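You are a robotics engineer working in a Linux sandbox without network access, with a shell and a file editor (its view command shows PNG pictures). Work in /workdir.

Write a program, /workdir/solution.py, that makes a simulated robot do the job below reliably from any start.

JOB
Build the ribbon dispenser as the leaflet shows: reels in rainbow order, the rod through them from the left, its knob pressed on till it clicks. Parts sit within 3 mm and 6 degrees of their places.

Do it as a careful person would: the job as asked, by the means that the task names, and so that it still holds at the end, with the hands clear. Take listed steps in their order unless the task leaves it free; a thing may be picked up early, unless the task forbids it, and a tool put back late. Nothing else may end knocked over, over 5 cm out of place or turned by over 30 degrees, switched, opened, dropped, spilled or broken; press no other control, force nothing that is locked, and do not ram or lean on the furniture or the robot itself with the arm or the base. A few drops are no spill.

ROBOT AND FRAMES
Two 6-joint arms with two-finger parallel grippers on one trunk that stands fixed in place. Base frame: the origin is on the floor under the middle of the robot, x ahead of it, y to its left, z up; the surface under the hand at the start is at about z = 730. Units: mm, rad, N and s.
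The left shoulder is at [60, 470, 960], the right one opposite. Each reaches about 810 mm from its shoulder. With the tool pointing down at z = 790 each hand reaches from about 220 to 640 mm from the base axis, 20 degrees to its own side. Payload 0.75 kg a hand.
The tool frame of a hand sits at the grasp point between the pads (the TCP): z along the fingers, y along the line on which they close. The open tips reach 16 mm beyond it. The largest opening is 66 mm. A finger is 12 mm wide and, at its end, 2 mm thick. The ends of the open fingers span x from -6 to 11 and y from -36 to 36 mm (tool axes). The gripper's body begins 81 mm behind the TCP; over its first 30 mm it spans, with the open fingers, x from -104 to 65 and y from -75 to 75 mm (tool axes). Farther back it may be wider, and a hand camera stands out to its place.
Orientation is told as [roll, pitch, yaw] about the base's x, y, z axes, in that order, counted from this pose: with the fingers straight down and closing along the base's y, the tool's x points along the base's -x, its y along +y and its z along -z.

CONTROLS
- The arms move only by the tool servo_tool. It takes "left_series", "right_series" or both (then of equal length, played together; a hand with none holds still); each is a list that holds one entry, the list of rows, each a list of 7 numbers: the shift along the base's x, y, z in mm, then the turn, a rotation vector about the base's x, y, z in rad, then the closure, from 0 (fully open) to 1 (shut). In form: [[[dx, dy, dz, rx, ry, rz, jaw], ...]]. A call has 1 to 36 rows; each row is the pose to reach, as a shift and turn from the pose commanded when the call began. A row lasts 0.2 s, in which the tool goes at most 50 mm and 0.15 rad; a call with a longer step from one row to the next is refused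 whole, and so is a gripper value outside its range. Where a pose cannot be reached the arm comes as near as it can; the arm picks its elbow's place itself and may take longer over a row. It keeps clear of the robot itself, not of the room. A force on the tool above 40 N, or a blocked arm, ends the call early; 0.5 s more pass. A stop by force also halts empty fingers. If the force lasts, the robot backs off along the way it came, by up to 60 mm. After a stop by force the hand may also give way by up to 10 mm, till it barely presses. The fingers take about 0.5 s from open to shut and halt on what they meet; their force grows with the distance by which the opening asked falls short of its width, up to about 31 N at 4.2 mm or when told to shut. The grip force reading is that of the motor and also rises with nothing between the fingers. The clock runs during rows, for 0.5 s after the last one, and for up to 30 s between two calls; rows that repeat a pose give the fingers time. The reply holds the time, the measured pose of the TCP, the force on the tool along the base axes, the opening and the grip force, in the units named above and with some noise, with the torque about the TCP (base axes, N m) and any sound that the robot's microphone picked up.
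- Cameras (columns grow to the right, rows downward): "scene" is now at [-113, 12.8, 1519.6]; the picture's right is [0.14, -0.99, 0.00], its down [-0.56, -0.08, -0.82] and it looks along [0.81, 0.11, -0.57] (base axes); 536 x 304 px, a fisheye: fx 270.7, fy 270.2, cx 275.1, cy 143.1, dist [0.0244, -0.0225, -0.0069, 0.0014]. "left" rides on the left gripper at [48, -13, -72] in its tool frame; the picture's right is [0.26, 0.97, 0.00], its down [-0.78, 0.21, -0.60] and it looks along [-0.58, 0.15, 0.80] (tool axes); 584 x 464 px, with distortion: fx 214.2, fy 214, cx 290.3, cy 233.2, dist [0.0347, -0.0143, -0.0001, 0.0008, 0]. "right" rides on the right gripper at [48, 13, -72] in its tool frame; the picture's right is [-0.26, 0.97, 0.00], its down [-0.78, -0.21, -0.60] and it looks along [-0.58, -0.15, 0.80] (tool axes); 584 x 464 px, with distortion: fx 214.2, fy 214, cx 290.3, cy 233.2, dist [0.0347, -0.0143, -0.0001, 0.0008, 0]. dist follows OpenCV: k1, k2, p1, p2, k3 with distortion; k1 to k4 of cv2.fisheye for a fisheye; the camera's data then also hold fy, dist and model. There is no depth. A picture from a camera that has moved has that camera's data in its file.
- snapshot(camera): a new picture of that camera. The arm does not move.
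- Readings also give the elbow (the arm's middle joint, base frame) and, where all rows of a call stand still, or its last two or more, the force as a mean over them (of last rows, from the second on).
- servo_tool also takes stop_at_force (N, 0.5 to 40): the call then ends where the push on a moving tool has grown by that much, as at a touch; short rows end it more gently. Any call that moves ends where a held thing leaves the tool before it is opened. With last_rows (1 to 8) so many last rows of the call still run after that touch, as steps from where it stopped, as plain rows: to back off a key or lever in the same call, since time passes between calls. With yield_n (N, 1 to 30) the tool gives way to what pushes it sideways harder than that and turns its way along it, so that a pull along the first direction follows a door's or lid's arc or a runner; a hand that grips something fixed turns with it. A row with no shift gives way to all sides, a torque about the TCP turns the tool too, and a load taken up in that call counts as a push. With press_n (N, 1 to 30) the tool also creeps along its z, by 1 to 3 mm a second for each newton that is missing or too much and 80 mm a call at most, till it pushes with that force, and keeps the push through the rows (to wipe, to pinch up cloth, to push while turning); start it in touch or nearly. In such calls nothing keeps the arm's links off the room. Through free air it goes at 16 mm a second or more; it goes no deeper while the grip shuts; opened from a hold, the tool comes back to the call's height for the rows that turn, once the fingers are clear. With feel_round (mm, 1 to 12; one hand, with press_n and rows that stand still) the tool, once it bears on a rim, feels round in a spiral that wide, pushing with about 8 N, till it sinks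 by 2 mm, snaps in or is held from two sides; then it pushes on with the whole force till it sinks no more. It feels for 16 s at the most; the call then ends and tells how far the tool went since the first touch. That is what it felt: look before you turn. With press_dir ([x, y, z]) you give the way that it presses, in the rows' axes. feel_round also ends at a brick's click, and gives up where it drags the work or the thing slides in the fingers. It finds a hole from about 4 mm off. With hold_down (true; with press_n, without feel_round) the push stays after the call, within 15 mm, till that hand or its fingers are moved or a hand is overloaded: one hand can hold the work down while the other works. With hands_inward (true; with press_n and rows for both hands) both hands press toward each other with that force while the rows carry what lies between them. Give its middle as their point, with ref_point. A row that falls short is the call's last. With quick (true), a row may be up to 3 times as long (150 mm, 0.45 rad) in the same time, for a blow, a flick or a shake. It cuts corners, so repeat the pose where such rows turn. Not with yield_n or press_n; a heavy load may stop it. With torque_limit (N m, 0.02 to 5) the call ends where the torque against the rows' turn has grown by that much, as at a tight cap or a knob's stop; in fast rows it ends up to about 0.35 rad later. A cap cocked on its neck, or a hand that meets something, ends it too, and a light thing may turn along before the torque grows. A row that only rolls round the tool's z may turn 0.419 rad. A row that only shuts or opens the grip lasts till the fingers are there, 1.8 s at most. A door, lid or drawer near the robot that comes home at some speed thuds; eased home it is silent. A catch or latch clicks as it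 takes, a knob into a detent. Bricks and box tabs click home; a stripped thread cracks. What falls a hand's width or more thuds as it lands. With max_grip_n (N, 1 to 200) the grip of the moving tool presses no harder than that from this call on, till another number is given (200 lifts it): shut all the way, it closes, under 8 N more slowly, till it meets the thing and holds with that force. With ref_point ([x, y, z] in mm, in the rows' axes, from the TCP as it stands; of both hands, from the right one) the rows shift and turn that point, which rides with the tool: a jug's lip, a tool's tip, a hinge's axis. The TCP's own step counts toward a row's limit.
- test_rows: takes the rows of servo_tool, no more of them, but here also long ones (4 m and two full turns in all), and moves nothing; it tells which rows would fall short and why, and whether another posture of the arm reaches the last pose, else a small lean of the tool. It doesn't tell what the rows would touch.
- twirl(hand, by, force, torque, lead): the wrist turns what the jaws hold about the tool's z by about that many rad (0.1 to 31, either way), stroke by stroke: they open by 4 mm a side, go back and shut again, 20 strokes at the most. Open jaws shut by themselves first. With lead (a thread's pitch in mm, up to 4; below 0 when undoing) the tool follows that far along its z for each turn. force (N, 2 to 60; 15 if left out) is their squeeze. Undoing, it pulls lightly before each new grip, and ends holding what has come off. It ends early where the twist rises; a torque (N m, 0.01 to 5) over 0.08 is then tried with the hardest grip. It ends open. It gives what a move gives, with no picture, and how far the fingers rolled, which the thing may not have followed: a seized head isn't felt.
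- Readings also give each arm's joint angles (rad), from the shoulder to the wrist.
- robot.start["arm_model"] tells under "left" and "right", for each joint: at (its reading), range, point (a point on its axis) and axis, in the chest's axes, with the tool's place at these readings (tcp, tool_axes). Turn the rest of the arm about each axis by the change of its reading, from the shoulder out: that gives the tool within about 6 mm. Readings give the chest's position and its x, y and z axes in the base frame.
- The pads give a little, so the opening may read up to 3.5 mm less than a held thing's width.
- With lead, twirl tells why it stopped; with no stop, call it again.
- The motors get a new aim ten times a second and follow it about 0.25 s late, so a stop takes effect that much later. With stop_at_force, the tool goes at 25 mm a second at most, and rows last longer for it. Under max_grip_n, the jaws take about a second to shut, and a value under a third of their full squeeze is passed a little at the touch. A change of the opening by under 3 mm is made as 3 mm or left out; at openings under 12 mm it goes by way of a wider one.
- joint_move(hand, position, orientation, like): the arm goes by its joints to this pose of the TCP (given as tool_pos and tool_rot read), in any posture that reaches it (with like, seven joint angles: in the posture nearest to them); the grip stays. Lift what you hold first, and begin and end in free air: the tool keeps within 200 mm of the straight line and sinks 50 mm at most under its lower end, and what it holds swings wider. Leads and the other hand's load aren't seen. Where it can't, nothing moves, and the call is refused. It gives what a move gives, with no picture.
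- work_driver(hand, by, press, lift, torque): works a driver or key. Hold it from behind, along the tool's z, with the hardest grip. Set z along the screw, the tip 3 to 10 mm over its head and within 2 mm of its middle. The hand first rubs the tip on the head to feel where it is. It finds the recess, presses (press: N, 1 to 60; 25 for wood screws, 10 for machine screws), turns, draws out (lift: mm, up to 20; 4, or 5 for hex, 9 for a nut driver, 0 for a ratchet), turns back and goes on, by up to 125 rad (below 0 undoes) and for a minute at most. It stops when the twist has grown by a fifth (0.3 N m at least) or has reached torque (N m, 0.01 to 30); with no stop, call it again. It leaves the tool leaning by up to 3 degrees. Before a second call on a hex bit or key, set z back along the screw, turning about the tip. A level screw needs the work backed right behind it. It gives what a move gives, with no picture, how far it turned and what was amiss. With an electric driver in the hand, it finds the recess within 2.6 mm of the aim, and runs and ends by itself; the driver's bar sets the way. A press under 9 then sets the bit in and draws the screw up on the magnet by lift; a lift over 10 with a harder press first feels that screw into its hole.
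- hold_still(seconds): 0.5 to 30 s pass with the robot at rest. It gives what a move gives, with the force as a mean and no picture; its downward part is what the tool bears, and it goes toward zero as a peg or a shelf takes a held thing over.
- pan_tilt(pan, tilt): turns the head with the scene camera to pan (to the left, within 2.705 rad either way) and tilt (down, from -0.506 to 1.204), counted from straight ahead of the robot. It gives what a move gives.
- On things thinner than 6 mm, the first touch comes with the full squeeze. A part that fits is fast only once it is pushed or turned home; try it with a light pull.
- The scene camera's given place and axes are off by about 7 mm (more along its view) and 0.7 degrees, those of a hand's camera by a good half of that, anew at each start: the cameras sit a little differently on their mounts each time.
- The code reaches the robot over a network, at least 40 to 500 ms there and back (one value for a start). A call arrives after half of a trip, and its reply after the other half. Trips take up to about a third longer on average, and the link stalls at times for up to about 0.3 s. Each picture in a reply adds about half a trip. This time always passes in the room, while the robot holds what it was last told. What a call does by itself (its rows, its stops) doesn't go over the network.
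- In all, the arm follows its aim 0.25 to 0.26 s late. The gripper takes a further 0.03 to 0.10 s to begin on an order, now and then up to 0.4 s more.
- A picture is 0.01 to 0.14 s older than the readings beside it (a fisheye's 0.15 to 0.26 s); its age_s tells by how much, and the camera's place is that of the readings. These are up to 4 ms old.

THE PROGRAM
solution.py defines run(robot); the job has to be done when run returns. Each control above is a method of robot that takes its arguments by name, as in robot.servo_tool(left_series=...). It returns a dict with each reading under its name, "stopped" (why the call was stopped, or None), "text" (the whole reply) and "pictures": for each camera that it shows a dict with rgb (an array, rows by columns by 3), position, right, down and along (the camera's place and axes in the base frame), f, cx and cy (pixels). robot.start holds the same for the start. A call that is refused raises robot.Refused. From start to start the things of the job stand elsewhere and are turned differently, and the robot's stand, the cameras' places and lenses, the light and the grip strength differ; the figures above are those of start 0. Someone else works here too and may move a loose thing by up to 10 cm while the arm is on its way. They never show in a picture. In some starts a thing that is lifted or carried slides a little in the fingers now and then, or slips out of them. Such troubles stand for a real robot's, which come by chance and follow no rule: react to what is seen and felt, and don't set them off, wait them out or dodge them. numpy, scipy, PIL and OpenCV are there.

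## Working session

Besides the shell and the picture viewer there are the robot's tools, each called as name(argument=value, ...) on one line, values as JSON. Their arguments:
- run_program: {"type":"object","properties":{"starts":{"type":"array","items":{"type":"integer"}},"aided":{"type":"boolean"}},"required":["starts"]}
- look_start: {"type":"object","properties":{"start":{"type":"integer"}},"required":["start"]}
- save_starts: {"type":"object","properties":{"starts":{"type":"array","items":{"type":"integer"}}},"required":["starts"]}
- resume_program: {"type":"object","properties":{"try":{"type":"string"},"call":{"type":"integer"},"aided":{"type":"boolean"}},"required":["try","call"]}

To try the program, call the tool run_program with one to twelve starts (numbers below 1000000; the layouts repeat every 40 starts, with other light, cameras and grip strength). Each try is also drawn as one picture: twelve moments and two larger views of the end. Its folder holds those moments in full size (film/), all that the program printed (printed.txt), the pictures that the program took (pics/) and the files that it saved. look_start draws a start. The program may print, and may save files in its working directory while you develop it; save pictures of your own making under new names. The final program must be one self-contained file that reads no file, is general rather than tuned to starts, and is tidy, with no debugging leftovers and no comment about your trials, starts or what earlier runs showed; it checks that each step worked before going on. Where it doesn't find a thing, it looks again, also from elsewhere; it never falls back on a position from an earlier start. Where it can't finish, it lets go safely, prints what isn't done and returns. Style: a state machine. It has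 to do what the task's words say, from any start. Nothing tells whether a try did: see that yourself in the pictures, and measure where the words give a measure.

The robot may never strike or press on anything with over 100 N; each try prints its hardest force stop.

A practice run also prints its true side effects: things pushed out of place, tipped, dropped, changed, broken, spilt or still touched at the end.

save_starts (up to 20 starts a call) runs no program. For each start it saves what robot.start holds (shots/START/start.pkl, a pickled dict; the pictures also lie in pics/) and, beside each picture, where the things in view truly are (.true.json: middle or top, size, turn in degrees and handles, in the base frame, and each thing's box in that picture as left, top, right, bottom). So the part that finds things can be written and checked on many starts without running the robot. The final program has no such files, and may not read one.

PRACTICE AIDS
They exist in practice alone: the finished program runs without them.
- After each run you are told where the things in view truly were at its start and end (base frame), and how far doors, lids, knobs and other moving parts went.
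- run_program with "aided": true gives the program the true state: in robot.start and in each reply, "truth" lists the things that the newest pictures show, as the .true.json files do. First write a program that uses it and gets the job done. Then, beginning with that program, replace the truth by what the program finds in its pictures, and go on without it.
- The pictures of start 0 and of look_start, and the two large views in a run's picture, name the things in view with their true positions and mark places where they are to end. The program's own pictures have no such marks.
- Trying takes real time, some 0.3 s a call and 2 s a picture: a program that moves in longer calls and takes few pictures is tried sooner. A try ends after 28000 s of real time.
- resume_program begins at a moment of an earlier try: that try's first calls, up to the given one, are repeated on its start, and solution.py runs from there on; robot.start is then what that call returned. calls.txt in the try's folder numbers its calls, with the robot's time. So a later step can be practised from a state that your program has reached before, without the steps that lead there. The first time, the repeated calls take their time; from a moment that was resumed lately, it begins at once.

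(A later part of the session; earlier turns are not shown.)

```bash
cd /workdir; cat src/c_vision.py
```

```text
# ---------------------------------------------------------------- seeing

CREASE = 0.87
OUTLINE_DOUBT = 0.3


def cast(eye, rays, bodies):
    """First hit of unit rays on (shape, pose) bodies: its distance, body, colour and normal."""
    reach = np.full(len(rays), np.inf)
    which = np.full(len(rays), -1)
    colour = np.zeros((len(rays), 3))
    normal = np.zeros((len(rays), 3))
    for number, (shape, frame) in enumerate(bodies):
        origin, local = carry(inverse(frame), eye), rays @ frame[:3, :3]
        offsets = shape.middles - origin
        along = offsets @ local.T
        beyond = ((offsets ** 2).sum(1) - shape.radii ** 2)[:, None]
        close = (beyond < 0) | ((along > 0) & (along ** 2 > beyond))
        for i in np.flatnonzero(close.any(1)):
            planes, chosen = shape.pieces[i].planes, np.flatnonzero(close[i])
            slope = local[chosen] @ planes[:, :3].T + 1e-12
            cross = -(planes[:, :3] @ origin + planes[:, 3]) / slope
            entries = np.where(slope < 0, cross, -np.inf)
            face, entry = entries.argmax(1), entries.max(1)
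            hit = (entry < np.where(slope > 0, cross, np.inf).min(1)) & (entry > 0) & (entry < reach[chosen])
            chosen = chosen[hit]
            reach[chosen], which[chosen], colour[chosen] = entry[hit], number, shape.colours[i]
            normal[chosen] = planes[face[hit], :3] @ frame[:3, :3].T
    return reach, which, colour, normal


def tint(rgb):
    """Hue and saturation as a vector that does not depend on brightness."""
    logs = np.log(np.maximum(rgb, 0) + 8.0)
    return logs - logs.mean(-1, keepdims=True)


class View:
    """A picture with its lens. Image points are those of an ideal pinhole camera, counted from its axis."""

    def __init__(self, picture):
        self.rgb = np.asarray(picture["rgb"], np.float32)
        self.f = picture["f"]
        self.scale = np.array([picture["f"], picture["fy"]])
        self.centre = np.array([picture["cx"], picture["cy"]])
        self.dist = np.asarray(picture["dist"], float)
        self.fisheye = picture["model"] == "fisheye"
        axes = nearest_rotation(np.c_[picture["right"], picture["down"], picture["along"]])
        self.given = pose(picture["position"], axes)
        self.pose = self.covariance = self.located = self.neutral = self.light = None
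        self.arm = self.angles = self.tool = self.fingers = None

    def pixels(self, points):
        flat, k = points / self.f, self.dist
        x, y = flat[..., 0], flat[..., 1]
        r2 = x * x + y * y
        if self.fisheye:
            r = np.sqrt(r2) + 1e-9
            t = np.arctan(r)
            bent = flat * (t * (1 + k[0] * t ** 2 + k[1] * t ** 4 + k[2] * t ** 6 + k[3] * t ** 8) / r)[..., None]
        else:
            capped = np.minimum(r2, 3.6)
            gain = 1 + k[0] * capped + k[1] * capped ** 2 + k[4] * capped ** 3
            bent = np.stack([x * gain + 2 * k[2] * x * y + k[3] * (r2 + 2 * x * x),
                             y * gain + k[2] * (r2 + 2 * y * y) + 2 * k[3] * x * y], -1)
        return bent * self.scale + self.centre

    def project(self, points):
        """Image points and depths of points in the board frame."""
        local = (points - self.pose[:3, 3]) @ self.pose[:3, :3]
        return self.f * local[..., :2] / np.maximum(local[..., 2:], 1e-3), local[..., 2]

    def rays(self, points):
        return unit(np.c_[points, np.full(len(points), self.f)]) @ self.pose[:3, :3].T

    def shows(self, points, depth, margin=5):
        pixels = self.pixels(np.clip(points, -2000, 2000))
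        inside = (pixels > margin) & (pixels < np.array(self.rgb.shape[1::-1]) - 1 - margin)
        return inside.all(-1) & (depth > 8)

    def sample(self, points):
        pixels = self.pixels(points).astype(np.float32)
        grid = pixels.reshape(len(points), -1, 2)
        found = cv2.remap(self.rgb, grid, None, cv2.INTER_LINEAR, borderMode=cv2.BORDER_REPLICATE)
        return found.reshape(*pixels.shape[:-1], 3)

    def across(self, points, tangents):
        """Image points, image normals and depths of samples on edges."""
        spots, depth = self.project(points)
        way = unit(self.project(points + 0.05 * tangents)[0] - spots)
        return spots, np.c_[-way[:, 1], way[:, 0]], depth

    def profiles(self, spots, normals, reach, length):
        """Colours along each normal in half pixels, averaged along the edge."""
        offsets = np.arange(-reach, reach + 0.1, 0.5)
        ways = np.c_[normals[:, 1], -normals[:, 0]]
        along = np.linspace(-length, length, 2 * round(length) + 1)
        points = (spots[:, None, None] + offsets[:, None, None] * normals[:, None, None]
                  + along[:, None] * ways[:, None, None])
        return offsets, self.sample(points).mean(2)

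    def pull(self, points, normals):
        """How far each image point moves along its normal per mm that its point moves."""
        spots, depth = self.project(points)
        local = np.c_[self.f * normals, -(spots * normals).sum(1)] / np.maximum(depth, 1)[:, None]
        return local @ self.pose[:3, :3].T


def peaks(offsets, response, floor):
    """Local maxima of each row: their places to a fraction of a pixel, and their heights."""
    a, b, c = response[:, :-2], response[:, 1:-1], response[:, 2:]
    found = (b > a) & (b >= c) & (b > floor)
    places = offsets[1:-1] + 0.25 * (a - c) / np.minimum(a - 2 * b + c, -1e-9) * found
    return places, b * found


class Traces:
    """Samples on the model's lines in one view, each with the lines in the picture that it may match.

    Outward is +1 or -1 where a sample's normal leaves or enters its body's outline."""

    def __init__(self, points, spots, normals, places, merits, trust=0.0, outward=0):
        order = np.argsort(-merits * np.exp(-(places / max(np.abs(places).max(initial=1), 1)) ** 2), axis=1)[:, :4]
        self.points, self.normals, self.trust = points, normals, trust
        self.outward = np.broadcast_to(outward, len(points))
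        self.places = np.take_along_axis(places, order, 1) + (spots * normals).sum(1)[:, None]
        self.merits = np.take_along_axis(merits, order, 1)

    def match(self, view, points, width):
        """Each sample's way to its best line in pixels, and the weight of that match."""
        gaps = self.places - (view.project(points)[0] * self.normals).sum(1)[:, None]
        weights = self.merits / (1 + (gaps / width) ** 2) ** 2
        best = weights.argmax(1)[:, None]
        return np.take_along_axis(gaps, best, 1)[:, 0], np.take_along_axis(weights, best, 1)[:, 0]


def no_traces():
    return Traces(np.empty((0, 3)), np.empty((0, 2)), np.empty((0, 2)), np.empty((0, 4)), np.empty((0, 4)))


def thinned(spots, normals, cell):
    """Indices of one sample per image cell and direction."""
    heading = np.round(np.arctan2(normals[:, 1], normals[:, 0]) * 4 / np.pi) % 4
    keys = np.c_[np.floor(spots / cell), heading] @ [8192, 4, 1]
    return np.unique(keys, return_index=True)[1]


def edge_traces(view, traced, bodies, reach, cell=3.0):
    """Traces of the visible edges of the bodies with the given indices."""
    eye, rows = view.pose[:3, 3], []
    for number in traced:
        shape, frame = bodies[number]
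        edges = shape.edges
        sight = unit(carry(inverse(frame), eye) - edges[:, :3])
        first, second = (sight * edges[:, 6:9]).sum(1), (sight * edges[:, 9:]).sum(1)
        sharp = (edges[:, 6:9] * edges[:, 9:]).sum(1) < CREASE
        keep = ((first * second < 0) | (sharp & (first > 0))) & (np.abs((sight * edges[:, 3:6]).sum(1)) < 0.96)
        rows.append(np.c_[carry(frame, edges[keep, :3]), edges[keep, 3:6] @ frame[:3, :3].T])
    rows = np.vstack(rows)
    spots, normals, depth = view.across(rows[:, :3], rows[:, 3:])
    keep = view.shows(spots, depth)
    points, spots, normals = rows[keep, :3], spots[keep], normals[keep]
    distance = np.linalg.norm(points - eye, axis=1)
    keep = cast(eye, view.rays(spots), bodies)[0] > distance - 1.5
    keep = np.flatnonzero(keep)[thinned(spots[keep], normals[keep], cell)]
    if len(keep) == 0:
        return no_traces()
    points, spots, normals, distance = points[keep], spots[keep], normals[keep], distance[keep]

    steps = np.array([-3.2, -1.0, 1.0, 3.2])
    beside = (spots[:, None] + steps[:, None] * normals[:, None]).reshape(-1, 2)
    far, which, colour, facing = (a.reshape(len(spots), 4, -1) for a in cast(eye, view.rays(beside), bodies))
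    finger = (colour == COLOURS["black"]).all(2) & (far[..., 0] < distance[:, None] + 3)
    unknown = np.isinf(far[:, 1:3, 0]).any(1)
    shade = colour * (0.75 + 0.25 * facing[..., 2:])
    hue = np.where(unknown[:, None], 0, tint(colour[:, 2]) - tint(colour[:, 1]))
    light = np.where(unknown, 0, np.log((shade[:, 2].sum(1) + 1) / (shade[:, 1].sum(1) + 1)))
    distinct = (colour[:, 1] != colour[:, 2]).any(1)
    crease = (facing[:, 1] * facing[:, 2]).sum(1) < CREASE
    crowded = (colour[:, 0] != colour[:, 1]).any(1) | (colour[:, 2] != colour[:, 3]).any(1)
    trust = np.where(distinct, 1.0, 0.4 * crease) * np.where(crowded, 0.35, 1.0) * ~finger.any(1)
    keep = trust > 0
    if not keep.any():
        return no_traces()
    points, spots, normals, hue, light, trust = (a[keep] for a in (points, spots, normals, hue, light, trust))
    outward = np.isin(which[keep, 1:3, 0], traced) @ [1, -1]

    offsets, colours = view.profiles(spots, normals, reach + 3, 1.5)
    slope = 2 * gaussian_filter1d(colours, 1.6, axis=1, order=1, mode="nearest")
    relative = (slope / (colours + 8))[:, 1:-1]
    places, heights = peaks(offsets, np.linalg.norm(slope, axis=2), 1.5)
    strength = np.linalg.norm(relative, axis=2)
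    merits = (heights > 0) * (np.abs(places) <= reach) * strength ** 2 / (strength ** 2 + 0.07 ** 2)
    hue_size = np.linalg.norm(hue, axis=1)[:, None]
    hue_seen = (relative * unit(hue)[:, None]).sum(2) / (hue_size * 0.06 + 1e-9)
    merits *= np.where(hue_size > 0.2, np.clip(hue_seen, 0.05, 1), 1)
    merits *= np.where((np.abs(light) > 0.55)[:, None] & (relative.sum(2) * light[:, None] < 0), 0.25, 1)
    return Traces(points, spots, normals, places, merits * trust[:, None], trust.sum(), outward)


def grid_samples():
    xs, ys = (np.arange(low + GRID_PITCH, high - 1, GRID_PITCH) for low, high in (MAT[:2], MAT[2:]))
    parts = (0.28 * GRID_PITCH, 0.5 * GRID_PITCH, 0.72 * GRID_PITCH)
    along_y = [(x, y + d, 0, *Y) for x in xs for y in ys[:-1] for d in parts]
    return np.array(along_y + [(x + d, y, 0, *X) for x in xs[:-1] for y in ys for d in parts])


GRID = grid_samples()


def grid_traces(view, bodies, reach):
    """Traces of the thin lines on the mat."""
    points, tangents = GRID[:, :3], GRID[:, 3:]
    spots, normals, depth = view.across(points, tangents)
    pitch = np.abs((view.pull(points, normals) * np.cross(tangents, Z)).sum(1)) * GRID_PITCH
    keep = np.flatnonzero(view.shows(spots, depth, 8) & (pitch > 9))
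    keep = keep[thinned(spots[keep], normals[keep], 6)]
    beside = (spots[keep, None] + np.array([-4, 4])[:, None] * normals[keep, None]).reshape(-1, 2)
    colour = cast(view.pose[:3, 3], view.rays(beside), bodies)[2].reshape(-1, 2, 3)
    keep = keep[(colour == COLOURS["mat"]).all((1, 2))]
    if len(keep) == 0:
        return no_traces()
    offsets, colours = view.profiles(spots[keep], normals[keep], reach + 5, 3.5)
    grey = np.log(colours.mean(2) + 8)
    places, heights = peaks(offsets, -4 * gaussian_filter1d(grey, 2.6, axis=1, order=2, mode="nearest"), 0.002)
    smooth = gaussian_filter1d(grey, 1.5, axis=1, mode="nearest")
    even = np.abs(np.roll(smooth, 7, 1) - np.roll(smooth, -7, 1))[:, 1:-1] < 0.1
    within = np.abs(places) <= np.minimum(reach, pitch[keep, None] / 2)
    merits = even * within * heights ** 2 / (heights ** 2 + 0.008 ** 2)
    return Traces(points[keep], spots[keep], normals[keep], places, merits)


def solve(frame, prior, covariance, terms, reach, rounds=4):
    """Robust least squares for one pose; terms(frame, width) gives the rows, gaps and weights of the matches.

    The rows' last column allows for outlines that all look a little wider or narrower than they are."""
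    stiffness = block_diag(np.linalg.inv(covariance), OUTLINE_DOUBT ** -2)
    for width in np.geomspace(max(0.45 * reach, 0.7), max(0.2 * reach, 0.7), rounds):
        rows, gaps, weights = terms(frame, width)
        weights = weights / (1.3 * width) ** 2
        information = rows.T @ (rows * weights[:, None]) + stiffness
        change = np.linalg.solve(information, rows.T @ (gaps * weights) + stiffness[:, :6] @ difference(prior, frame))
        frame = nudged(frame, change[:6])
    return frame, np.linalg.inv(information)[:6, :6]


def fit_camera(view, bodies, prior, covariance, reaches, start=None):
    """Sets the view's pose from the mat's lines and the first two bodies, the board and the base.

    Returns the score of the matches, and the share of the edges that match plus that of the mat's lines."""
    view.pose = prior if start is None else start
    for reach in reaches:
        sets = [edge_traces(view, [0, 1], bodies, reach, 3.0 if reach < 5 else 6.0)]
        if reach < 10:
            sets.append(grid_traces(view, bodies, reach))

        def terms(frame, width):
            view.pose = frame
            parts = []
            for traces in sets:
                pull = -view.pull(traces.points, traces.normals)
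                rows = np.c_[pull, np.cross(traces.points - frame[:3, 3], pull), traces.outward]
                parts.append((rows, *traces.match(view, traces.points, width)))
            return [np.concatenate(column) for column in zip(*parts)]

        view.pose, view.covariance = solve(view.pose, prior, covariance, terms, reach)
    matched = [traces.match(view, traces.points, 1.0)[1].sum() for traces in sets]
    return sum(matched), matched[0] / (sets[0].trust + 5) + matched[1] / (len(sets[1].points) + 20)


def fit_body(shape, sights, prior, covariance, reaches, start=None):
    """Pose of a shape from (view, other bodies, carrier pose) sights, in the frame of its carrier.

    Returns the pose, its covariance, and the score and share of matches."""
    frame = prior if start is None else start
    for reach in reaches:
        sets = []
        for view, bodies, carrier in sights:
            traces = edge_traces(view, [0], [(shape, carrier @ frame)] + bodies, reach, 2.0)
            sets.append((view, carrier, traces, carry(inverse(carrier @ frame), traces.points)))

        def terms(frame, width):
            parts = []
            for view, carrier, traces, local in sets:
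                points = carry(carrier @ frame, local)
                pull = view.pull(points, traces.normals) @ carrier[:3, :3]
                rows = np.c_[pull, np.cross(local @ frame[:3, :3].T, pull), traces.outward]
                parts.append((rows, *traces.match(view, points, width)))
            return [np.concatenate(column) for column in zip(*parts)]

        frame, result = solve(frame, prior, covariance, terms, reach)
    score = terms(frame, 1.0)[2].sum()
    return frame, result, score, score / (sum(traces.trust for _, _, traces, _ in sets) + 3)
```

```bash
cd /workdir; cat src/e_arm.py; grep -n "def unmoved" -A14 dev/solution_041.py;  grep -n "def spot" -A28 dev/solution_041.py
```

```text
# ---------------------------------------------------------------- the arms

UPPER_ARM, ELBOW_OFFSET = np.hypot(300, 59.55), np.arctan2(59.55, 300)
FOREARM, HAND_LENGTH, WRIST_REACH = 300.0, 199.8, 597.0
JOINT_RANGE = np.array([[-3.0, -1.7, 0.3, -2.95, 0.15, -2.95], [3.0, 1.2, 3.0, 2.95, 2.1, 2.95]])
FINGERS_DOWN = np.diag([-1.0, 1.0, -1.0])
FULL_OPENING = 66.0
JOINT_STIFFNESS = np.array([80.0, 220, 220, 120, 150, 100])
TRUNK_EDGE = np.array([118.0, -135.0])
HAND_BALLS = np.array([[-16.0, 0, -19, 49], [-10, 0, -76, 70], [-10, 0, -126, 70]])


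class Interrupted(Exception):
    """A step went another way than planned."""


class Halted(Interrupted):
    """The controller ended a move early."""


def about_y(angle):
    c, s = np.cos(angle), np.sin(angle)
    return np.array([[c, 0, s], [0, 1, 0], [-s, 0, c]])


def about_z(angle):
    c, s = np.cos(angle), np.sin(angle)
    return np.array([[c, -s, 0], [s, c, 0], [0, 0, 1]])


def eased(count):
    """Shares of a way that starts and ends slowly."""
    return (1 - np.cos(np.pi * np.arange(1, count + 1) / count)) / 2


def kalman(state, covariance, rows, gaps, noise):
    gain = covariance @ rows.T @ np.linalg.inv(rows @ covariance @ rows.T + noise)
    return state + gain @ gaps, covariance - gain @ rows @ covariance


class Linkage:
    """The nominal kinematics of one arm, from its shoulder, with the elbow up."""

    def __init__(self, sense):
        self.sense = sense

    def forward(self, q):
        """The tool's pose, and the torque of gravity on each joint in N m."""
        swivel = about_z(self.sense * q[0])
        elbow = swivel @ about_y(q[1] + ELBOW_OFFSET) @ Z * UPPER_ARM
        forearm = swivel @ about_y(q[1] + q[2])
        wrist = elbow + forearm[:, 2] * FOREARM
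        rolled = forearm @ about_z(self.sense * q[3])
        axes = rolled @ about_y(q[4]) @ about_z(self.sense * q[5])
        hand, lever = 85 * axes[:, 2], skew(-Z).T * 9.81e-3
        loads = (0, swivel[:, 1] @ lever @ (1.1 * elbow + 1.9 * wrist + hand),
                 swivel[:, 1] @ lever @ (1.9 * (wrist - elbow) + hand),
                 self.sense * forearm[:, 2] @ lever @ hand, rolled[:, 1] @ lever @ hand, 0)
        return pose(wrist + axes[:, 2] * HAND_LENGTH, axes), np.array(loads)

    def backward(self, tool, reach=WRIST_REACH):
        """Joint angles for a tool pose, and by how much it lies beyond the reach."""
        wrist = tool[:3, 3] - tool[:3, 2] * HAND_LENGTH
        length = np.linalg.norm(wrist)
        span = np.clip(length, 120, reach)
        inner = np.arccos((UPPER_ARM ** 2 + span ** 2 - FOREARM ** 2) / (2 * UPPER_ARM * span))
        bend = np.arccos((span ** 2 - UPPER_ARM ** 2 - FOREARM ** 2) / (2 * UPPER_ARM * FOREARM))
        heading, lean = np.arctan2(wrist[1], wrist[0]), np.arccos(wrist[2] / length) - inner
        m = (about_z(heading) @ about_y(lean + bend)).T @ tool[:3, :3]
        q = np.array([self.sense * heading, lean - ELBOW_OFFSET, bend + ELBOW_OFFSET,
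                      self.sense * np.arctan2(m[1, 2], m[0, 2]), np.arccos(np.clip(m[2, 2], -1, 1)),
                      self.sense * np.arctan2(m[2, 1], -m[2, 0])])
        return q, abs(length - span)


class Friction:
    """Learns how far each joint rests from its command, by its load and the way it last moved."""

    def __init__(self):
        self.weights = 1e-3 * np.array([[0, 0, 2.5, 0], [0, -1.5, 3, 1.1], [0, -1.3, 2, 0.8]] + [[0, 0, 3.5, 0]] * 3)
        sigmas = [[1.5, 0, 1.5, 0], [4, 1.0, 3, 0.4], [4, 1.2, 2, 0.4]] + [[2, 6, 1.5, 1]] * 3
        self.doubts = [np.diag(1e-6 * np.square(sigma)) for sigma in sigmas]
        self.scatter = 1e-6 * np.square([2.0, 3.0, 4.5, 2.0, 4.0, 2.0])

    @staticmethod
    def features(loads, ways):
        return np.c_[np.ones(6), loads, ways, ways * np.abs(loads)]

    def lead(self, loads, ways):
        return (self.weights * self.features(loads, ways)).sum(1)

    def learn(self, loads, ways, leads):
        for j in np.flatnonzero(ways):
            row = self.features(loads, ways)[j]
            gap = np.clip(leads[j] - row @ self.weights[j], -0.015, 0.015)
            drifted = self.doubts[j] + np.diag([2e-7, 0, 5e-8, 0])
            self.weights[j], self.doubts[j] = kalman(self.weights[j], drifted, row[None], np.array([gap]), self.scatter[j])


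class Arm:
    """One arm with its hand and camera.

    Its errors (shoulder pose, joint offsets, sag, camera mount) are estimated from located pictures,
    so that tool poses can be read and asked for in the board frame."""

    def __init__(self, robot, name):
        self.robot, self.name = robot, name
        self.side = 1 if name == "left" else -1
        self.linkage, self.friction = Linkage(-self.side), Friction()
        start = robot.start
        chest = pose(start["chest position"], nearest_rotation(np.transpose(start["chest axes"])))
        self.shoulder = chest @ pose(start["arm_model"][name]["point"][1])
        self.mount = inverse(self.read_pose(start)) @ View(start["pictures"][name]).given
        self.opening = FULL_OPENING
        self.held, self.force, self.heard, self.trunk_margin = None, np.zeros(3), "", 0
        self.read(start)
        self.command, self.in_step = self.angles, False
        self.place_board(pose())

    def place_board(self, board):
        """Starts the estimate afresh from a rough pose of the board in the robot's frame."""
        self.root = inverse(board) @ self.shoulder
        self.errors = np.zeros(24)
        self.doubt = np.diag(np.square(np.r_[20, 20, 12, 0.006, 0.006, 0.03, [0.012] * 3, [0.05] * 3,
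                                             0, 0.001, 0.0015, 0.008, 0.008, 0, [2.6] * 3, [0.005] * 3]))

    def read_pose(self, reply):
        axes = Rotation.from_euler("xyz", reply[self.name + "_tool_rot"]).as_matrix() @ FINGERS_DOWN
        return pose(reply[self.name + "_tool_pos"], axes)

    def read(self, reply):
        self.angles = np.delete(reply[self.name + "_joint angles"], 2)
        self.width = reply[self.name + "_gripper_width"]
        self.heard += str(reply.get("heard", ""))

    def tool(self, q=None, errors=None):
        """The true tool pose at the given joint readings."""
        q, errors = self.angles if q is None else q, self.errors if errors is None else errors
        true = q + errors[6:12] + errors[12:18] * self.linkage.forward(q)[1]
        return nudged(self.root, errors[:6]) @ self.linkage.forward(true)[0]

    def lens(self, errors=None):
        """The camera's pose on the tool."""
        return nudged(self.mount, (self.errors if errors is None else errors)[18:])

    def joints(self, tool, nearly=False):
        """Joint readings for a true tool pose: None where it is out of reach, unless nearly will do."""
        true, beyond = self.linkage.backward(inverse(nudged(self.root, self.errors[:6])) @ tool)
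        if beyond > 0 and not nearly:
            return None
        q = true - self.errors[6:12] - self.errors[12:18] * self.linkage.forward(true)[1]
        within = np.clip(q, *JOINT_RANGE)
        return within if nearly or (within == q).all() else None

    def trunk_room(self, q):
        """How far the hand stays off the upper front edge of the beam that carries the shoulders."""
        beyond = carry(self.linkage.forward(q)[0], HAND_BALLS[:, :3])[:, ::2] - TRUNK_EDGE
        return (np.linalg.norm(np.maximum(beyond, 0), axis=1) - HAND_BALLS[:, 3]).min() - self.trunk_margin

    def shun_trunk(self):
        """Backs off the robot's body, and keeps farther from it from now on."""
        self.trunk_margin += 8
        row = [12, 0, 4, 0, 0, 0, float(1 - self.opening / FULL_OPENING)]
        self.read(self.robot.servo_tool(**{self.name + "_series": [[row, row]]}))

    def expected_camera(self, q, errors):
        """The camera's pose, how it changes with the errors, and the noise that the readings give it."""
        camera = self.tool(q, errors) @ self.lens(errors)
        rows = np.array([difference(self.tool(q, errors + step) @ self.lens(errors + step), camera) / 1e-4
                         for step in 1e-4 * np.eye(len(errors))]).T
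        return camera, rows, rows[:, 6:12] @ rows[:, 6:12].T * 0.0007 ** 2 + spread(0.15, 0.04)

    def snapshot(self):
        """A new picture, with the camera pose expected for it and the covariance of that."""
        reply = self.robot.snapshot(camera=self.name)
        self.heard += str(reply.get("heard", ""))
        view = View(reply["pictures"][self.name])
        read = inverse(self.shoulder) @ view.given @ inverse(self.mount)
        view.angles = self.linkage.backward(read, UPPER_ARM + FOREARM - 0.1)[0]
        if np.abs(view.angles - self.angles).max() > 0.03:
            view.angles = self.angles
        self.doubt[6:12, 6:12] += np.eye(6) * 0.0003 ** 2
        camera, rows, noise = self.expected_camera(view.angles, self.errors)
        return view, camera, rows @ self.doubt @ rows.T + noise

    def calibrate(self, view):
        """Improves the estimate of the arm's errors with a located view."""
        errors = self.errors
        for _ in range(3):
            camera, rows, noise = self.expected_camera(view.angles, errors)
            gaps = difference(view.pose, camera) + rows @ (errors - self.errors)
            errors, doubt = kalman(self.errors, self.doubt, rows, gaps, noise + 6 * view.covariance)
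        self.errors, self.doubt = errors, doubt

    def line(self, goals, pace, start=None):
        """Joint path along straight lines through tool poses, at the given mm a row."""
        path, frame = [], self.tool() if start is None else start
        for goal in goals:
            change = difference(goal, frame)
            length = max(np.linalg.norm(change[:3]), 300 * np.linalg.norm(change[3:]))
            shares = eased(int(np.ceil(1.4 * length / pace + 1e-6)))
            path += [self.joints(nudged(frame, share * change), nearly=True) for share in shares]
            frame = goal
        return path

    def swing(self, first, last):
        """Joint path straight through joint space."""
        length = np.abs((last - first) * [14, 14, 10, 7, 7, 7]).sum()
        return [first + share * (last - first) for share in eased(int(length) + 2)]

    def commands(self, path):
        """Joint commands that make the readings follow a path in spite of friction and gravity."""
        anchor, ways, result = self.angles, np.zeros(6), []
        for q in path:
            moves = np.abs(q - anchor) > 0.0015
            ways = np.where(moves, np.sign(q - anchor), ways)
            anchor = np.where(moves | (ways * (q - anchor) > 0), q, anchor)
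            result.append(anchor + self.friction.lead(self.linkage.forward(anchor)[1], ways))
        self.ways, self.force = ways, np.zeros(3)
        return result

    def commanded_pose(self, command):
        return self.shoulder @ self.linkage.forward(command)[0]

    def rows(self, commands):
        origin = self.commanded_pose(self.command)
        closure = 1 - self.opening / FULL_OPENING
        return [[*difference(self.commanded_pose(q), origin).tolist(), float(closure)] for q in commands]

    def lose_step(self):
        """The controller changed the command itself; it is guessed until the next absolute move."""
        self.command = self.angles + self.friction.lead(self.linkage.forward(self.angles)[1], np.zeros(6))
        self.in_step, self.force = False, np.zeros(3)

    def get_in_step(self):
        """In free air: an absolute move on the spot, after which the command is known again."""
        if not self.in_step:
            self.lose_step()
            goal = self.commanded_pose(self.command)
            angles = Rotation.from_matrix(goal[:3, :3] @ FINGERS_DOWN).as_euler("xyz")
            with contextlib.suppress(self.robot.Refused):
                self.read(self.robot.joint_move(hand=self.name, position=goal[:3, 3].tolist(), orientation=angles.tolist(),
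                                                like=np.insert(self.angles, 2, 0).tolist()))
                self.in_step = True

    def follow(self, path, free=True):
        """Moves along a joint path. In free air the outcome also teaches the friction model."""
        before = path[max(len(path) - 5, 0)] if len(path) > 5 else self.angles
        drive({self: self.commands(path)})
        if free and self.in_step:
            moved = self.ways * (self.angles - before) > 0.003
            self.friction.learn(self.linkage.forward(self.angles)[1], self.ways * moved, self.command - self.angles)

    def move(self, *goals, pace=12.0, free=True):
        self.follow(self.line(goals, pace), free)

    def torques(self, point, force):
        """The joint torques in N m that make the hand push with a force at a point."""
        local = carry(inverse(self.tool()), point)
        speeds = [(carry(self.tool(self.angles + step), local) - point) / 1e-4 for step in 1e-4 * np.eye(6)]
        return 1e-3 * np.array(speeds) @ force

    def pressing(self, point, stages, eager=True):
        """Joint commands for work in touch at a point. Each stage is a tool pose, a force and a number of rows.

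        An eager hand overcomes its friction to go the way it pushes; any other leaves the friction to hold it."""
        frame, last, force, result = self.tool(), self.angles, self.force, []
        for goal, push, count in stages:
            torques = np.linspace(self.torques(point, force), self.torques(point, push), count + 1)[1:]
            for share, torque in zip(np.arange(1, count + 1) / count, torques):
                q = self.joints(between(frame, goal, share), nearly=True)
                ways = np.clip((q - last) / 0.0006 + eager * np.clip(torque / 0.3, -1, 1), -1, 1)
                result.append(q + self.friction.lead(self.linkage.forward(q)[1], ways) + torque / JOINT_STIFFNESS)
                last = q
            frame, force = goal, push
        self.force = force
        return result

    def press(self, point, *stages):
        drive({self: self.pressing(point, stages)})

    def grips(self):
        """Whether the opening is still that of the part in the fingers."""
        return -5 < self.width - self.held.grasp.width < 3.5

    def load(self):
        """The held part's pose by the readings."""
        return self.tool() @ self.held.grip

    def holding(self, frame):
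        """The tool pose that puts the held part at a pose."""
        return frame @ inverse(self.held.grip)

    def set_opening(self, opening):
        self.opening = opening
        drive({self: [self.command]})


class Aim:
    """Leads a held part along a way into a narrow place, trimming out the sideways error that persists."""

    def __init__(self, arm, way, tip):
        self.arm, self.way, self.tip = arm, way, tip
        self.trim = np.zeros(6)

    def go(self, *frames):
        """Moves the part through poses; gives how far it falls short of the last, and how far its tip is beside it."""
        arm, across = self.arm, np.eye(3) - np.outer(self.way, self.way)
        arm.move(*(arm.holding(nudged(frame, self.trim)) for frame in frames), pace=5, free=False)
        error = difference(frames[-1], arm.load())
        short = error[:3] @ self.way
        if short < 3:
            limit = np.repeat([2.5, 0.02], 3)
            self.trim = np.clip(self.trim + 0.6 * np.r_[across @ error[:3], error[3:]], -limit, limit)
        return short, np.linalg.norm(across @ (carry(frames[-1], self.tip) - carry(arm.load(), self.tip)))


def drive(commands):
    """Plays each arm's joint commands together, in rows and calls of the size that the controller takes."""
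    arms = list(commands)
    steps = [np.array([arm.command for arm in arms])]
    for goal in map(np.array, zip(*commands.values())):
        last = steps[-1]
        changes = [difference(arm.commanded_pose(b), arm.commanded_pose(a)) for arm, a, b in zip(arms, last, goal)]
        size = max(max(np.linalg.norm(c[:3]) / 42, np.linalg.norm(c[3:]) / 0.125) for c in changes)
        steps += list(np.linspace(last, goal, int(size) + 2)[1:])
    steps.append(steps[-1])
    for first in range(1, len(steps), 36):
        part = np.array(steps[first:first + 36])
        series = {arm.name + "_series": [arm.rows(part[:, i])] for i, arm in enumerate(arms)}
        reply = arms[0].robot.servo_tool(**series)
        halted = reply["stopped"] or "out of reach" in reply["text"]
        for i, arm in enumerate(arms):
            arm.read(reply)
            arm.command = part[-1, i]
            if "robot's body" in reply["text"] and len(arms) == 1:
                arm.shun_trunk()
            if halted:
                arm.lose_step()
        if halted:
            raise Halted(reply["stopped"] or "a pose was out of reach")
        for arm in arms:
            if arm.held is not None and not arm.grips():
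                raise Interrupted(f"the {arm.held.name} has slipped out")
1414:    def unmoved(self, part, view):
1415-        """Fits a resting part near its believed pose, unless it is better matched elsewhere; tells whether it is there."""
1416-        believed, middle = part.pose, part.middle()
1417-        if self.spot(part, [view], [believed]) and np.linalg.norm(part.middle() - middle) > 8:
1418-            return False
1419-        part.pose = believed
1420-        return self.refit(part, [view])
1421-
1422-    def search(self, part, near, likely=()):
1423-        """Looks for a part from one place after another, and measures it from close by; tells whether it was found."""
1424-        spots = sorted(((x, y, 0) for x in (-110, 60) for y in range(-330, 400, 140)),
1425-                       key=lambda spot: np.linalg.norm(near - spot))
1426-        wishes = [(near * [1, 1, 0], 215, heading, 0.45) for heading in (0, 1.2, -1.2)]
1427-        wishes += [(spot, 215, heading, 0.5) for heading in (0, 1.4, -1.4) for spot in spots]
1428-        part.pose = None
1399:    def spot(self, part, views, likely=(), least=FAIR_SHARE):
1400-        """Searches for a part near likely poses and all over the views; tells whether it was found."""
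1401-        sights, guesses, best = [self.sight(view, part) for view in views], [], 0
1402-        lying = [found for view, bodies, _ in sights
1403-                 for found in sightings(view, bodies, part.shape, part.colour, part.kind.rests)]
1404-        for _, frame in sorted(lying, key=lambda found: -found[0]):
1405-            if len(guesses) < 36 and all(np.greater(misfit(part, frame, other), (8, 14)).any() for other in guesses):
1406-                guesses.append(frame)
1407-        doubts = [((5, 5, 1), (2, 2, 8))] * len(guesses) + [(4, 5)] * len(likely)
1408-        for frame, doubt in zip([*guesses, *likely], doubts):
1409-            frame, _, score, share = fit_body(part.shape, sights, frame, part.doubt(frame, *doubt), (12, 8, 5, 3, 2))
1410-            if score * share > best and share > least and self.coloured(part, frame, views) > GOOD_COLOUR:
1411-                part.pose, best = frame, score * share
1412-        return best > 0
1413-
1414-    def unmoved(self, part, view):
1415-        """Fits a resting part near its believed pose, unless it is better matched elsewhere; tells whether it is there."""
1416-        believed, middle = part.pose, part.middle()
1417-        if self.spot(part, [view], [believed]) and np.linalg.norm(part.middle() - middle) > 8:
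1418-            return False
1419-        part.pose = believed
1420-        return self.refit(part, [view])
1421-
1422-    def search(self, part, near, likely=()):
1423-        """Looks for a part from one place after another, and measures it from close by; tells whether it was found."""
1424-        spots = sorted(((x, y, 0) for x in (-110, 60) for y in range(-330, 400, 140)),
1425-                       key=lambda spot: np.linalg.norm(near - spot))
1426-        wishes = [(near * [1, 1, 0], 215, heading, 0.45) for heading in (0, 1.2, -1.2)]
1427-        wishes += [(spot, 215, heading, 0.5) for heading in (0, 1.4, -1.4) for spot in spots]
```

```bash
cd /workdir; grep -H "not where it was\|not between" runs/0[23]*/trace.txt runs/04[01]*/trace.txt 2>/dev/null | cut -c1-140 | head -50; ls runs | wc -l
```

```text
runs/020_start0/trace.txt:248  545 PRINT the knob is not between the fingers
runs/022_start0/trace.txt:261  579 PRINT the rod is not between the fingers
runs/029_start13/trace.txt:282  641 PRINT the rod is not where it was
runs/029_start18/trace.txt: 34  109 PRINT the cheek is not where it was
runs/029_start18/trace.txt:318  743 PRINT the rod's head is not where it was
runs/029_start18/trace.txt:328  768 PRINT the rod's head is not where it was
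runs/029_start18/trace.txt:338  794 PRINT the rod's head is not where it was
runs/029_start18/trace.txt:348  820 PRINT the rod's head is not where it was
runs/029_start18/trace.txt:358  846 PRINT the rod's head is not where it was
runs/029_start18/trace.txt:368  872 PRINT the rod's head is not where it was
runs/029_start18/trace.txt:378  898 PRINT the rod's head is not where it was
runs/029_start18/trace.txt:388  924 PRINT the rod's head is not where it was
runs/029_start18/trace.txt:398  949 PRINT the rod's head is not where it was
runs/029_start18/trace.txt:408  975 PRINT the rod's head is not where it was
runs/029_start18/trace.txt:418 1001 PRINT the rod's head is not where it was
runs/029_start18/trace.txt:433 1032 PRINT the knob is not where it was set down
runs/031_start10/trace.txt:318  767 PRINT the knob is not where it was
runs/031_start10/trace.txt:328  797 PRINT the knob is not where it was
runs/031_start10/trace.txt:342  841 PRINT the knob is not where it was
runs/031_start10/trace.txt:354  877 PRINT the knob is not where it was
runs/031_start10/trace.txt:366  913 PRINT the knob is not where it was
runs/031_start10/trace.txt:381  956 PRINT the knob is not where it was
runs/031_start10/trace.txt:396 1000 PRINT the knob is not where it was
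runs/031_start10/trace.txt:409 1039 PRINT the knob is not where it was
runs/031_start10/trace.txt:422 1079 PRINT the knob is not where it was
runs/031_start10/trace.txt:435 1119 PRINT the knob is not where it was
runs/034_start13/trace.txt:334  732 PRINT the tie rail is not where it was
runs/034_start20/trace.txt:423  968 PRINT the tie rail is not where it was
runs/034_start20/trace.txt:429  988 PRINT the tie rail is not where it was
runs/034_start20/trace.txt:436 1009 PRINT the tie rail is not where it was
runs/034_start20/trace.txt:443 1030 PRINT the tie rail is not where it was
runs/034_start20/trace.txt:449 1050 PRINT the tie rail is not where it was
runs/034_start20/trace.txt:456 1071 PRINT the tie rail is not where it was
runs/034_start20/trace.txt:463 1092 PRINT the tie rail is not where it was
runs/034_start20/trace.txt:470 1112 PRINT the tie rail is not where it was
runs/034_start20/trace.txt:477 1133 PRINT the tie rail is not where it was
runs/034_start20/trace.txt:484 1154 PRINT the tie rail is not where it was
runs/034_start25/trace.txt:320  704 PRINT the tie rail is not where it was
runs/034_start25/trace.txt:327  721 PRINT the tie rail is not between the fingers
runs/034_start34/trace.txt:261  695 PRINT the knob is not where it was
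runs/034_start34/trace.txt:376  986 PRINT the rod's head is not where it was
runs/034_start34/trace.txt:385 1011 PRINT the rod's head is not where it was
runs/034_start34/trace.txt:394 1037 PRINT the rod's head is not where it was
runs/034_start34/trace.txt:403 1062 PRINT the rod's head is not where it was
runs/034_start34/trace.txt:412 1087 PRINT the rod's head is not where it was
runs/034_start34/trace.txt:426 1120 PRINT the rod's head is not where it was
runs/034_start34/trace.txt:435 1145 PRINT the rod's head is not where it was
runs/034_start34/trace.txt:444 1171 PRINT the rod's head is not where it was
runs/035_start14/trace.txt: 50  143 PRINT the cheek is not where it was set down
runs/035_start16/trace.txt:346  819 PRINT the knob is not where it was set down
101
```

```bash
cd /workdir/dev; cat ed.py; cat harness.py; cat sm.py
```

```text
def sub(p,a,b):
    p='/workdir/src/'+p.replace('.py','')+'.py' if '/' not in p else p
    s=open(p).read(); assert s.count(a)==1,(p,s.count(a),a); open(p,'w').write(s.replace(a,b))
def span(p,a,b,new):
    p='/workdir/src/'+p.replace('.py','')+'.py' if '/' not in p else p
    s=open(p).read(); i=s.index(a); j=s.index(b,i+1) if b else len(s); open(p,'w').write(s[:i]+new+s[j:])
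"""dev wrapper: logs calls, traces fits, checkpoints"""
import sys, os, pickle, time, shutil, traceback, glob, copy
import numpy as np
import prog as P
np.set_printoptions(precision=1,suppress=True,linewidth=200)
D=np.array([1,1,1,57.3,57.3,57.3])
class Link:
    def __init__(s,robot,n=0): s.r=robot; s.start=robot.start; s.Refused=robot.Refused; s.n=n; s.log=[]; s.t=0
    def __getattr__(s,name):
        if name.startswith('__'): raise AttributeError
        def f(**k):
            r=getattr(s.r,name)(**k); s.n+=1; s.t=r.get('t',s.t)
            s.log.append((s.n,name,k,{a:b for a,b in r.items() if a!='pictures'}))
            if r.get('stopped'): say('STOPPED',r['stopped'])
            snd=[l for l in r['text'].split('\n') if 'sound' in l or 'heard' in l or 'click' in l or 'thud' in l]
            if snd: say('SOUND',snd)
            return r
        return f
    def __reduce__(s): return (int,())
L=None; TR=open('trace.txt','w'); FITS=[]
def say(*a): print('%3d %4.0f'%(L.n,L.t),*a,file=TR,flush=True)
P.say=say
def wrap(cls,name,after):
    f=getattr(cls,name)
    def g(*a,**k):
        r=f(*a,**k); after(r,*a,**k); return r
    setattr(cls,name,g)
def small(v):
    v=copy.copy(v); v.rgb=v.rgb.astype(np.uint8); v.arm=v.arm and v.arm.name; v.fingers=None; return v
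def names(bodies):
    N={id(getattr(P,n)):n for n in('BOARD','BASE','CHEEK','ROD','KNOB','RAIL')}; N.update({id(s):'REELS["%s"]'%c for c,s in P.REELS.items()}); N.update({id(s):'FINGERS[%d]'%c for c,s in P.FINGERS.items()})
    return [(N.get(id(s)),f.copy()) for s,f in bodies]
def install():
    fc=P.fit_camera; last=[]
    def fit_camera(view,*a,**k): r=fc(view,*a,**k); last.append((r,view.pose)); return r
    P.fit_camera=fit_camera
    loc=P.locate
    def locate(view,bodies,prior,cov):
        t=time.time(); last.clear(); ok=loc(view,bodies,prior,cov); view.n=L.n
        i=[p is view.pose for _,p in last]; i=i.index(True) if True in i else 0; d=P.difference(view.pose,prior)
        say('  cam' if ok and i==0 else '  CAM locate'+(' ok' if ok else ' FAILED'),'%.2f'%last[i][0][1],'%d/%d'%(i,len(last)),d*D,'s%.0f'%(d@np.linalg.solve(cov+6*view.covariance+P.spread(.7,.3),d)),'%.1fs'%(time.time()-t))
        os.makedirs('views',exist_ok=True); pickle.dump((small(view),names(bodies),prior,cov),open('views/%03d.pkl'%L.n,'wb')); return ok
    P.locate=locate
    wrap(P.Aim,'go',lambda r,a,*f: say('    aim short %.1f beside %.1f'%r,'trim',a.trim*D))
    fb=P.fit_body
    def fit_body(shape,sights,prior,cov,reaches,start=None):
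        r=fb(shape,sights,prior,cov,reaches,start); nm=names([(shape,prior)])[0][0]
        say('    fit',nm,'%.0f %.2f'%r[2:],P.difference(r[0],prior)*D,'sd',np.sqrt(np.diag(r[1]))*D)
        FITS.append((L.n,nm,[(getattr(v,'n',0),names(b),c) for v,b,c in sights],prior,cov,reaches,r)); return r
    P.fit_body=fit_body
    wrap(P.Bench,'coloured',lambda r,*a: say('      colour %.2f'%r))
    wrap(P.Arm,'follow',lambda r,a,path,*x,**k: say('  move',a.name[0],len(path),'at',a.tool()[:3,3],'err',P.difference(a.tool(),a.tool(path[-1]))*D,'F',np.array(L.log[-1][3][a.name+'_force']).round().astype(int)))
    wrap(P.Arm,'press',lambda r,a,pt,*st: say('  press',a.name[0],'err',P.difference(a.tool()@(a.held.grip if a.held else np.eye(4)),st[-1][0]@(a.held.grip if a.held else np.eye(4)))*D,'want',st[-1][1],'F',np.array(L.log[-1][3][a.name+'_force']).round().astype(int)))
    def stiff(r,a,*x,**k):
        r=L.log[-1][3]
        if not a.in_step: return
        T=a.commanded_pose(a.angles); J=np.array([P.difference(a.commanded_pose(a.angles+1e-5*e),T)/1e-5 for e in np.eye(6)]).T; J[:3]/=1000
        open('stiff.txt','a').write(' '.join(map(str,np.r_[(a.command-a.angles-a.friction.lead(a.linkage.forward(a.angles)[1],np.zeros(6)))*1000,J.T@np.r_[r[a.name+'_force'],r[a.name+'_ft_torque']]]))+'\n')
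    wrap(P.Arm,'press',stiff); wrap(P.Arm,'follow',stiff)
    wrap(P.Arm,'set_opening',lambda r,a,o: say('  jaw',a.name[0],o,a.width))
    wrap(P.Job,'seen_in_place',lambda r,j,t,v: say('inspect',t.part.name,r,P.difference(t.part.pose,j.bench.base@t.place)[:3]))
    wrap(P.Bench,'spot',lambda r,b,p,v,*a: say('spot',p.name,r,len(v),r and p.middle(),r and p.pose[:3,1]))
    dr=P.drive
    def drive(c):
        try: dr(c)
        finally:
            if len(c)==2 and any(abs(a.force[1])>4 for a in c): say('force',max(abs(a.force[1]) for a in c),[a.tool()[:3,3] for a in c])
    P.drive=drive
    pc=P.plan_carry
    def plan_carry(*a,**k):
        t=time.time(); p=pc(*a,**k)
        if p.arm: say('plan',p.arm.name,'%.1f'%p.cost,'take',np.round((p.start@p.grasp.pose)[:3,2]*10),'cam',np.round((p.start@p.grasp.pose)[:3,0]*10),'leave',np.round((p.end@p.grasp.pose)[:3,2]*10),'cam',np.round((p.end@p.grasp.pose)[:3,0]*10),p.end[:3,3],'tcp',p.grasp.pose[:3,3],'%.1fs'%(time.time()-t))
        return p
    P.plan_carry=plan_carry
    st=P.Job.step
    def step(job,state):
        say('STATE',state.__name__,getattr(job.part,'name',''))
        os.makedirs('ck',exist_ok=True); pickle.dump((job,state.__name__,L.n),open('ck/%03d_%s.pkl'%(L.n,state.__name__),'wb'))
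        return st(job,state)
    P.Job.step=step
    def pr(*a): say('PRINT',*a); print(*a)
    P.print=pr
    P.Shape.__reduce__=lambda s:(shape_named,(names([(s,np.eye(4))])[0][0],))
    P.Kind.__reduce__=lambda s:(shape_named,([n for n in dir(P) if getattr(P,n) is s][0],))
def shape_named(n): return eval(n,vars(P))
class U(pickle.Unpickler):
    def find_class(s,m,n):
        try: return super().find_class(m,n)
        except AttributeError: return dict
def run(robot,resume=None,hook=None):
    global L
    L=Link(robot); install(); shutil.copy(P.__file__,'prog.py.txt'); t=time.time()
    try:
        if resume:
            job,state,L.n=U(open(glob.glob('/workdir/runs/'+resume)[0],'rb')).load()
            new=job.leaflet()
            for a,b in zip(job.tasks,new):
                b.done=a.done
                if job.task is a: job.task=b
            job.tasks=new
            if not hasattr(job,'inspected'): job.inspected=True
            job.robot=job.bench.robot=L
            for a in job.bench.arms: a.robot=L; a.__dict__.setdefault('heard','')
            job.__dict__.setdefault('homes',{})
            state=getattr(job,state,None)
        else: job=P.Job(L); state=None
        if hook: state=hook(job,state) or state
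        P.MOST_SETBACKS=int(getattr(job,'most',P.MOST_SETBACKS))
        job.run(state)
    finally:
        say('END real %.0f s'%(time.time()-t)); pickle.dump(L.log,open('log.pkl','wb')); pickle.dump(FITS,open('fits.pkl','wb'))
# sm.py runprefix : short summary of each try
import sys,glob,re
for d in sorted(glob.glob('/workdir/runs/'+sys.argv[1]+'*')):
    T=open(d+'/trace.txt').read().split('\n'); out=[]; st=None; n=0; aims=0; force=None
    for l in T:
        w=l.split()
        if len(w)<3: continue
        if w[2]=='STATE':
            if st in('push_rod','set_knob','fit_rail','level_rail'): out.append(f'{st}:{aims}')
            if st=='press_knob': out.append(f'F{force}')
            st=w[3]; aims=0
            if st in('set_down','recover','find','withdraw','turn_head'): out.append(f'[{w[0]} {st} {" ".join(w[4:])}]')
        elif w[2]=='aim': aims+=1
        elif w[2]=='force': force=w[3]
        elif w[2] in('PRINT','STOPPED'): out.append(f'<{w[0]} '+' '.join(w[3:])[:70]+'>')
        elif w[2]=='SOUND': out.append(f'({w[0]} '+' '.join(w[3:])[:40]+')')
        elif w[2]=='CAM' and 'FAILED' in l and 'locate' in l: out.append(f'!{w[0]}')
        elif w[2]=='END': out.append(f'real {w[4]}')
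    print(d.split('/')[-1],*out)
```

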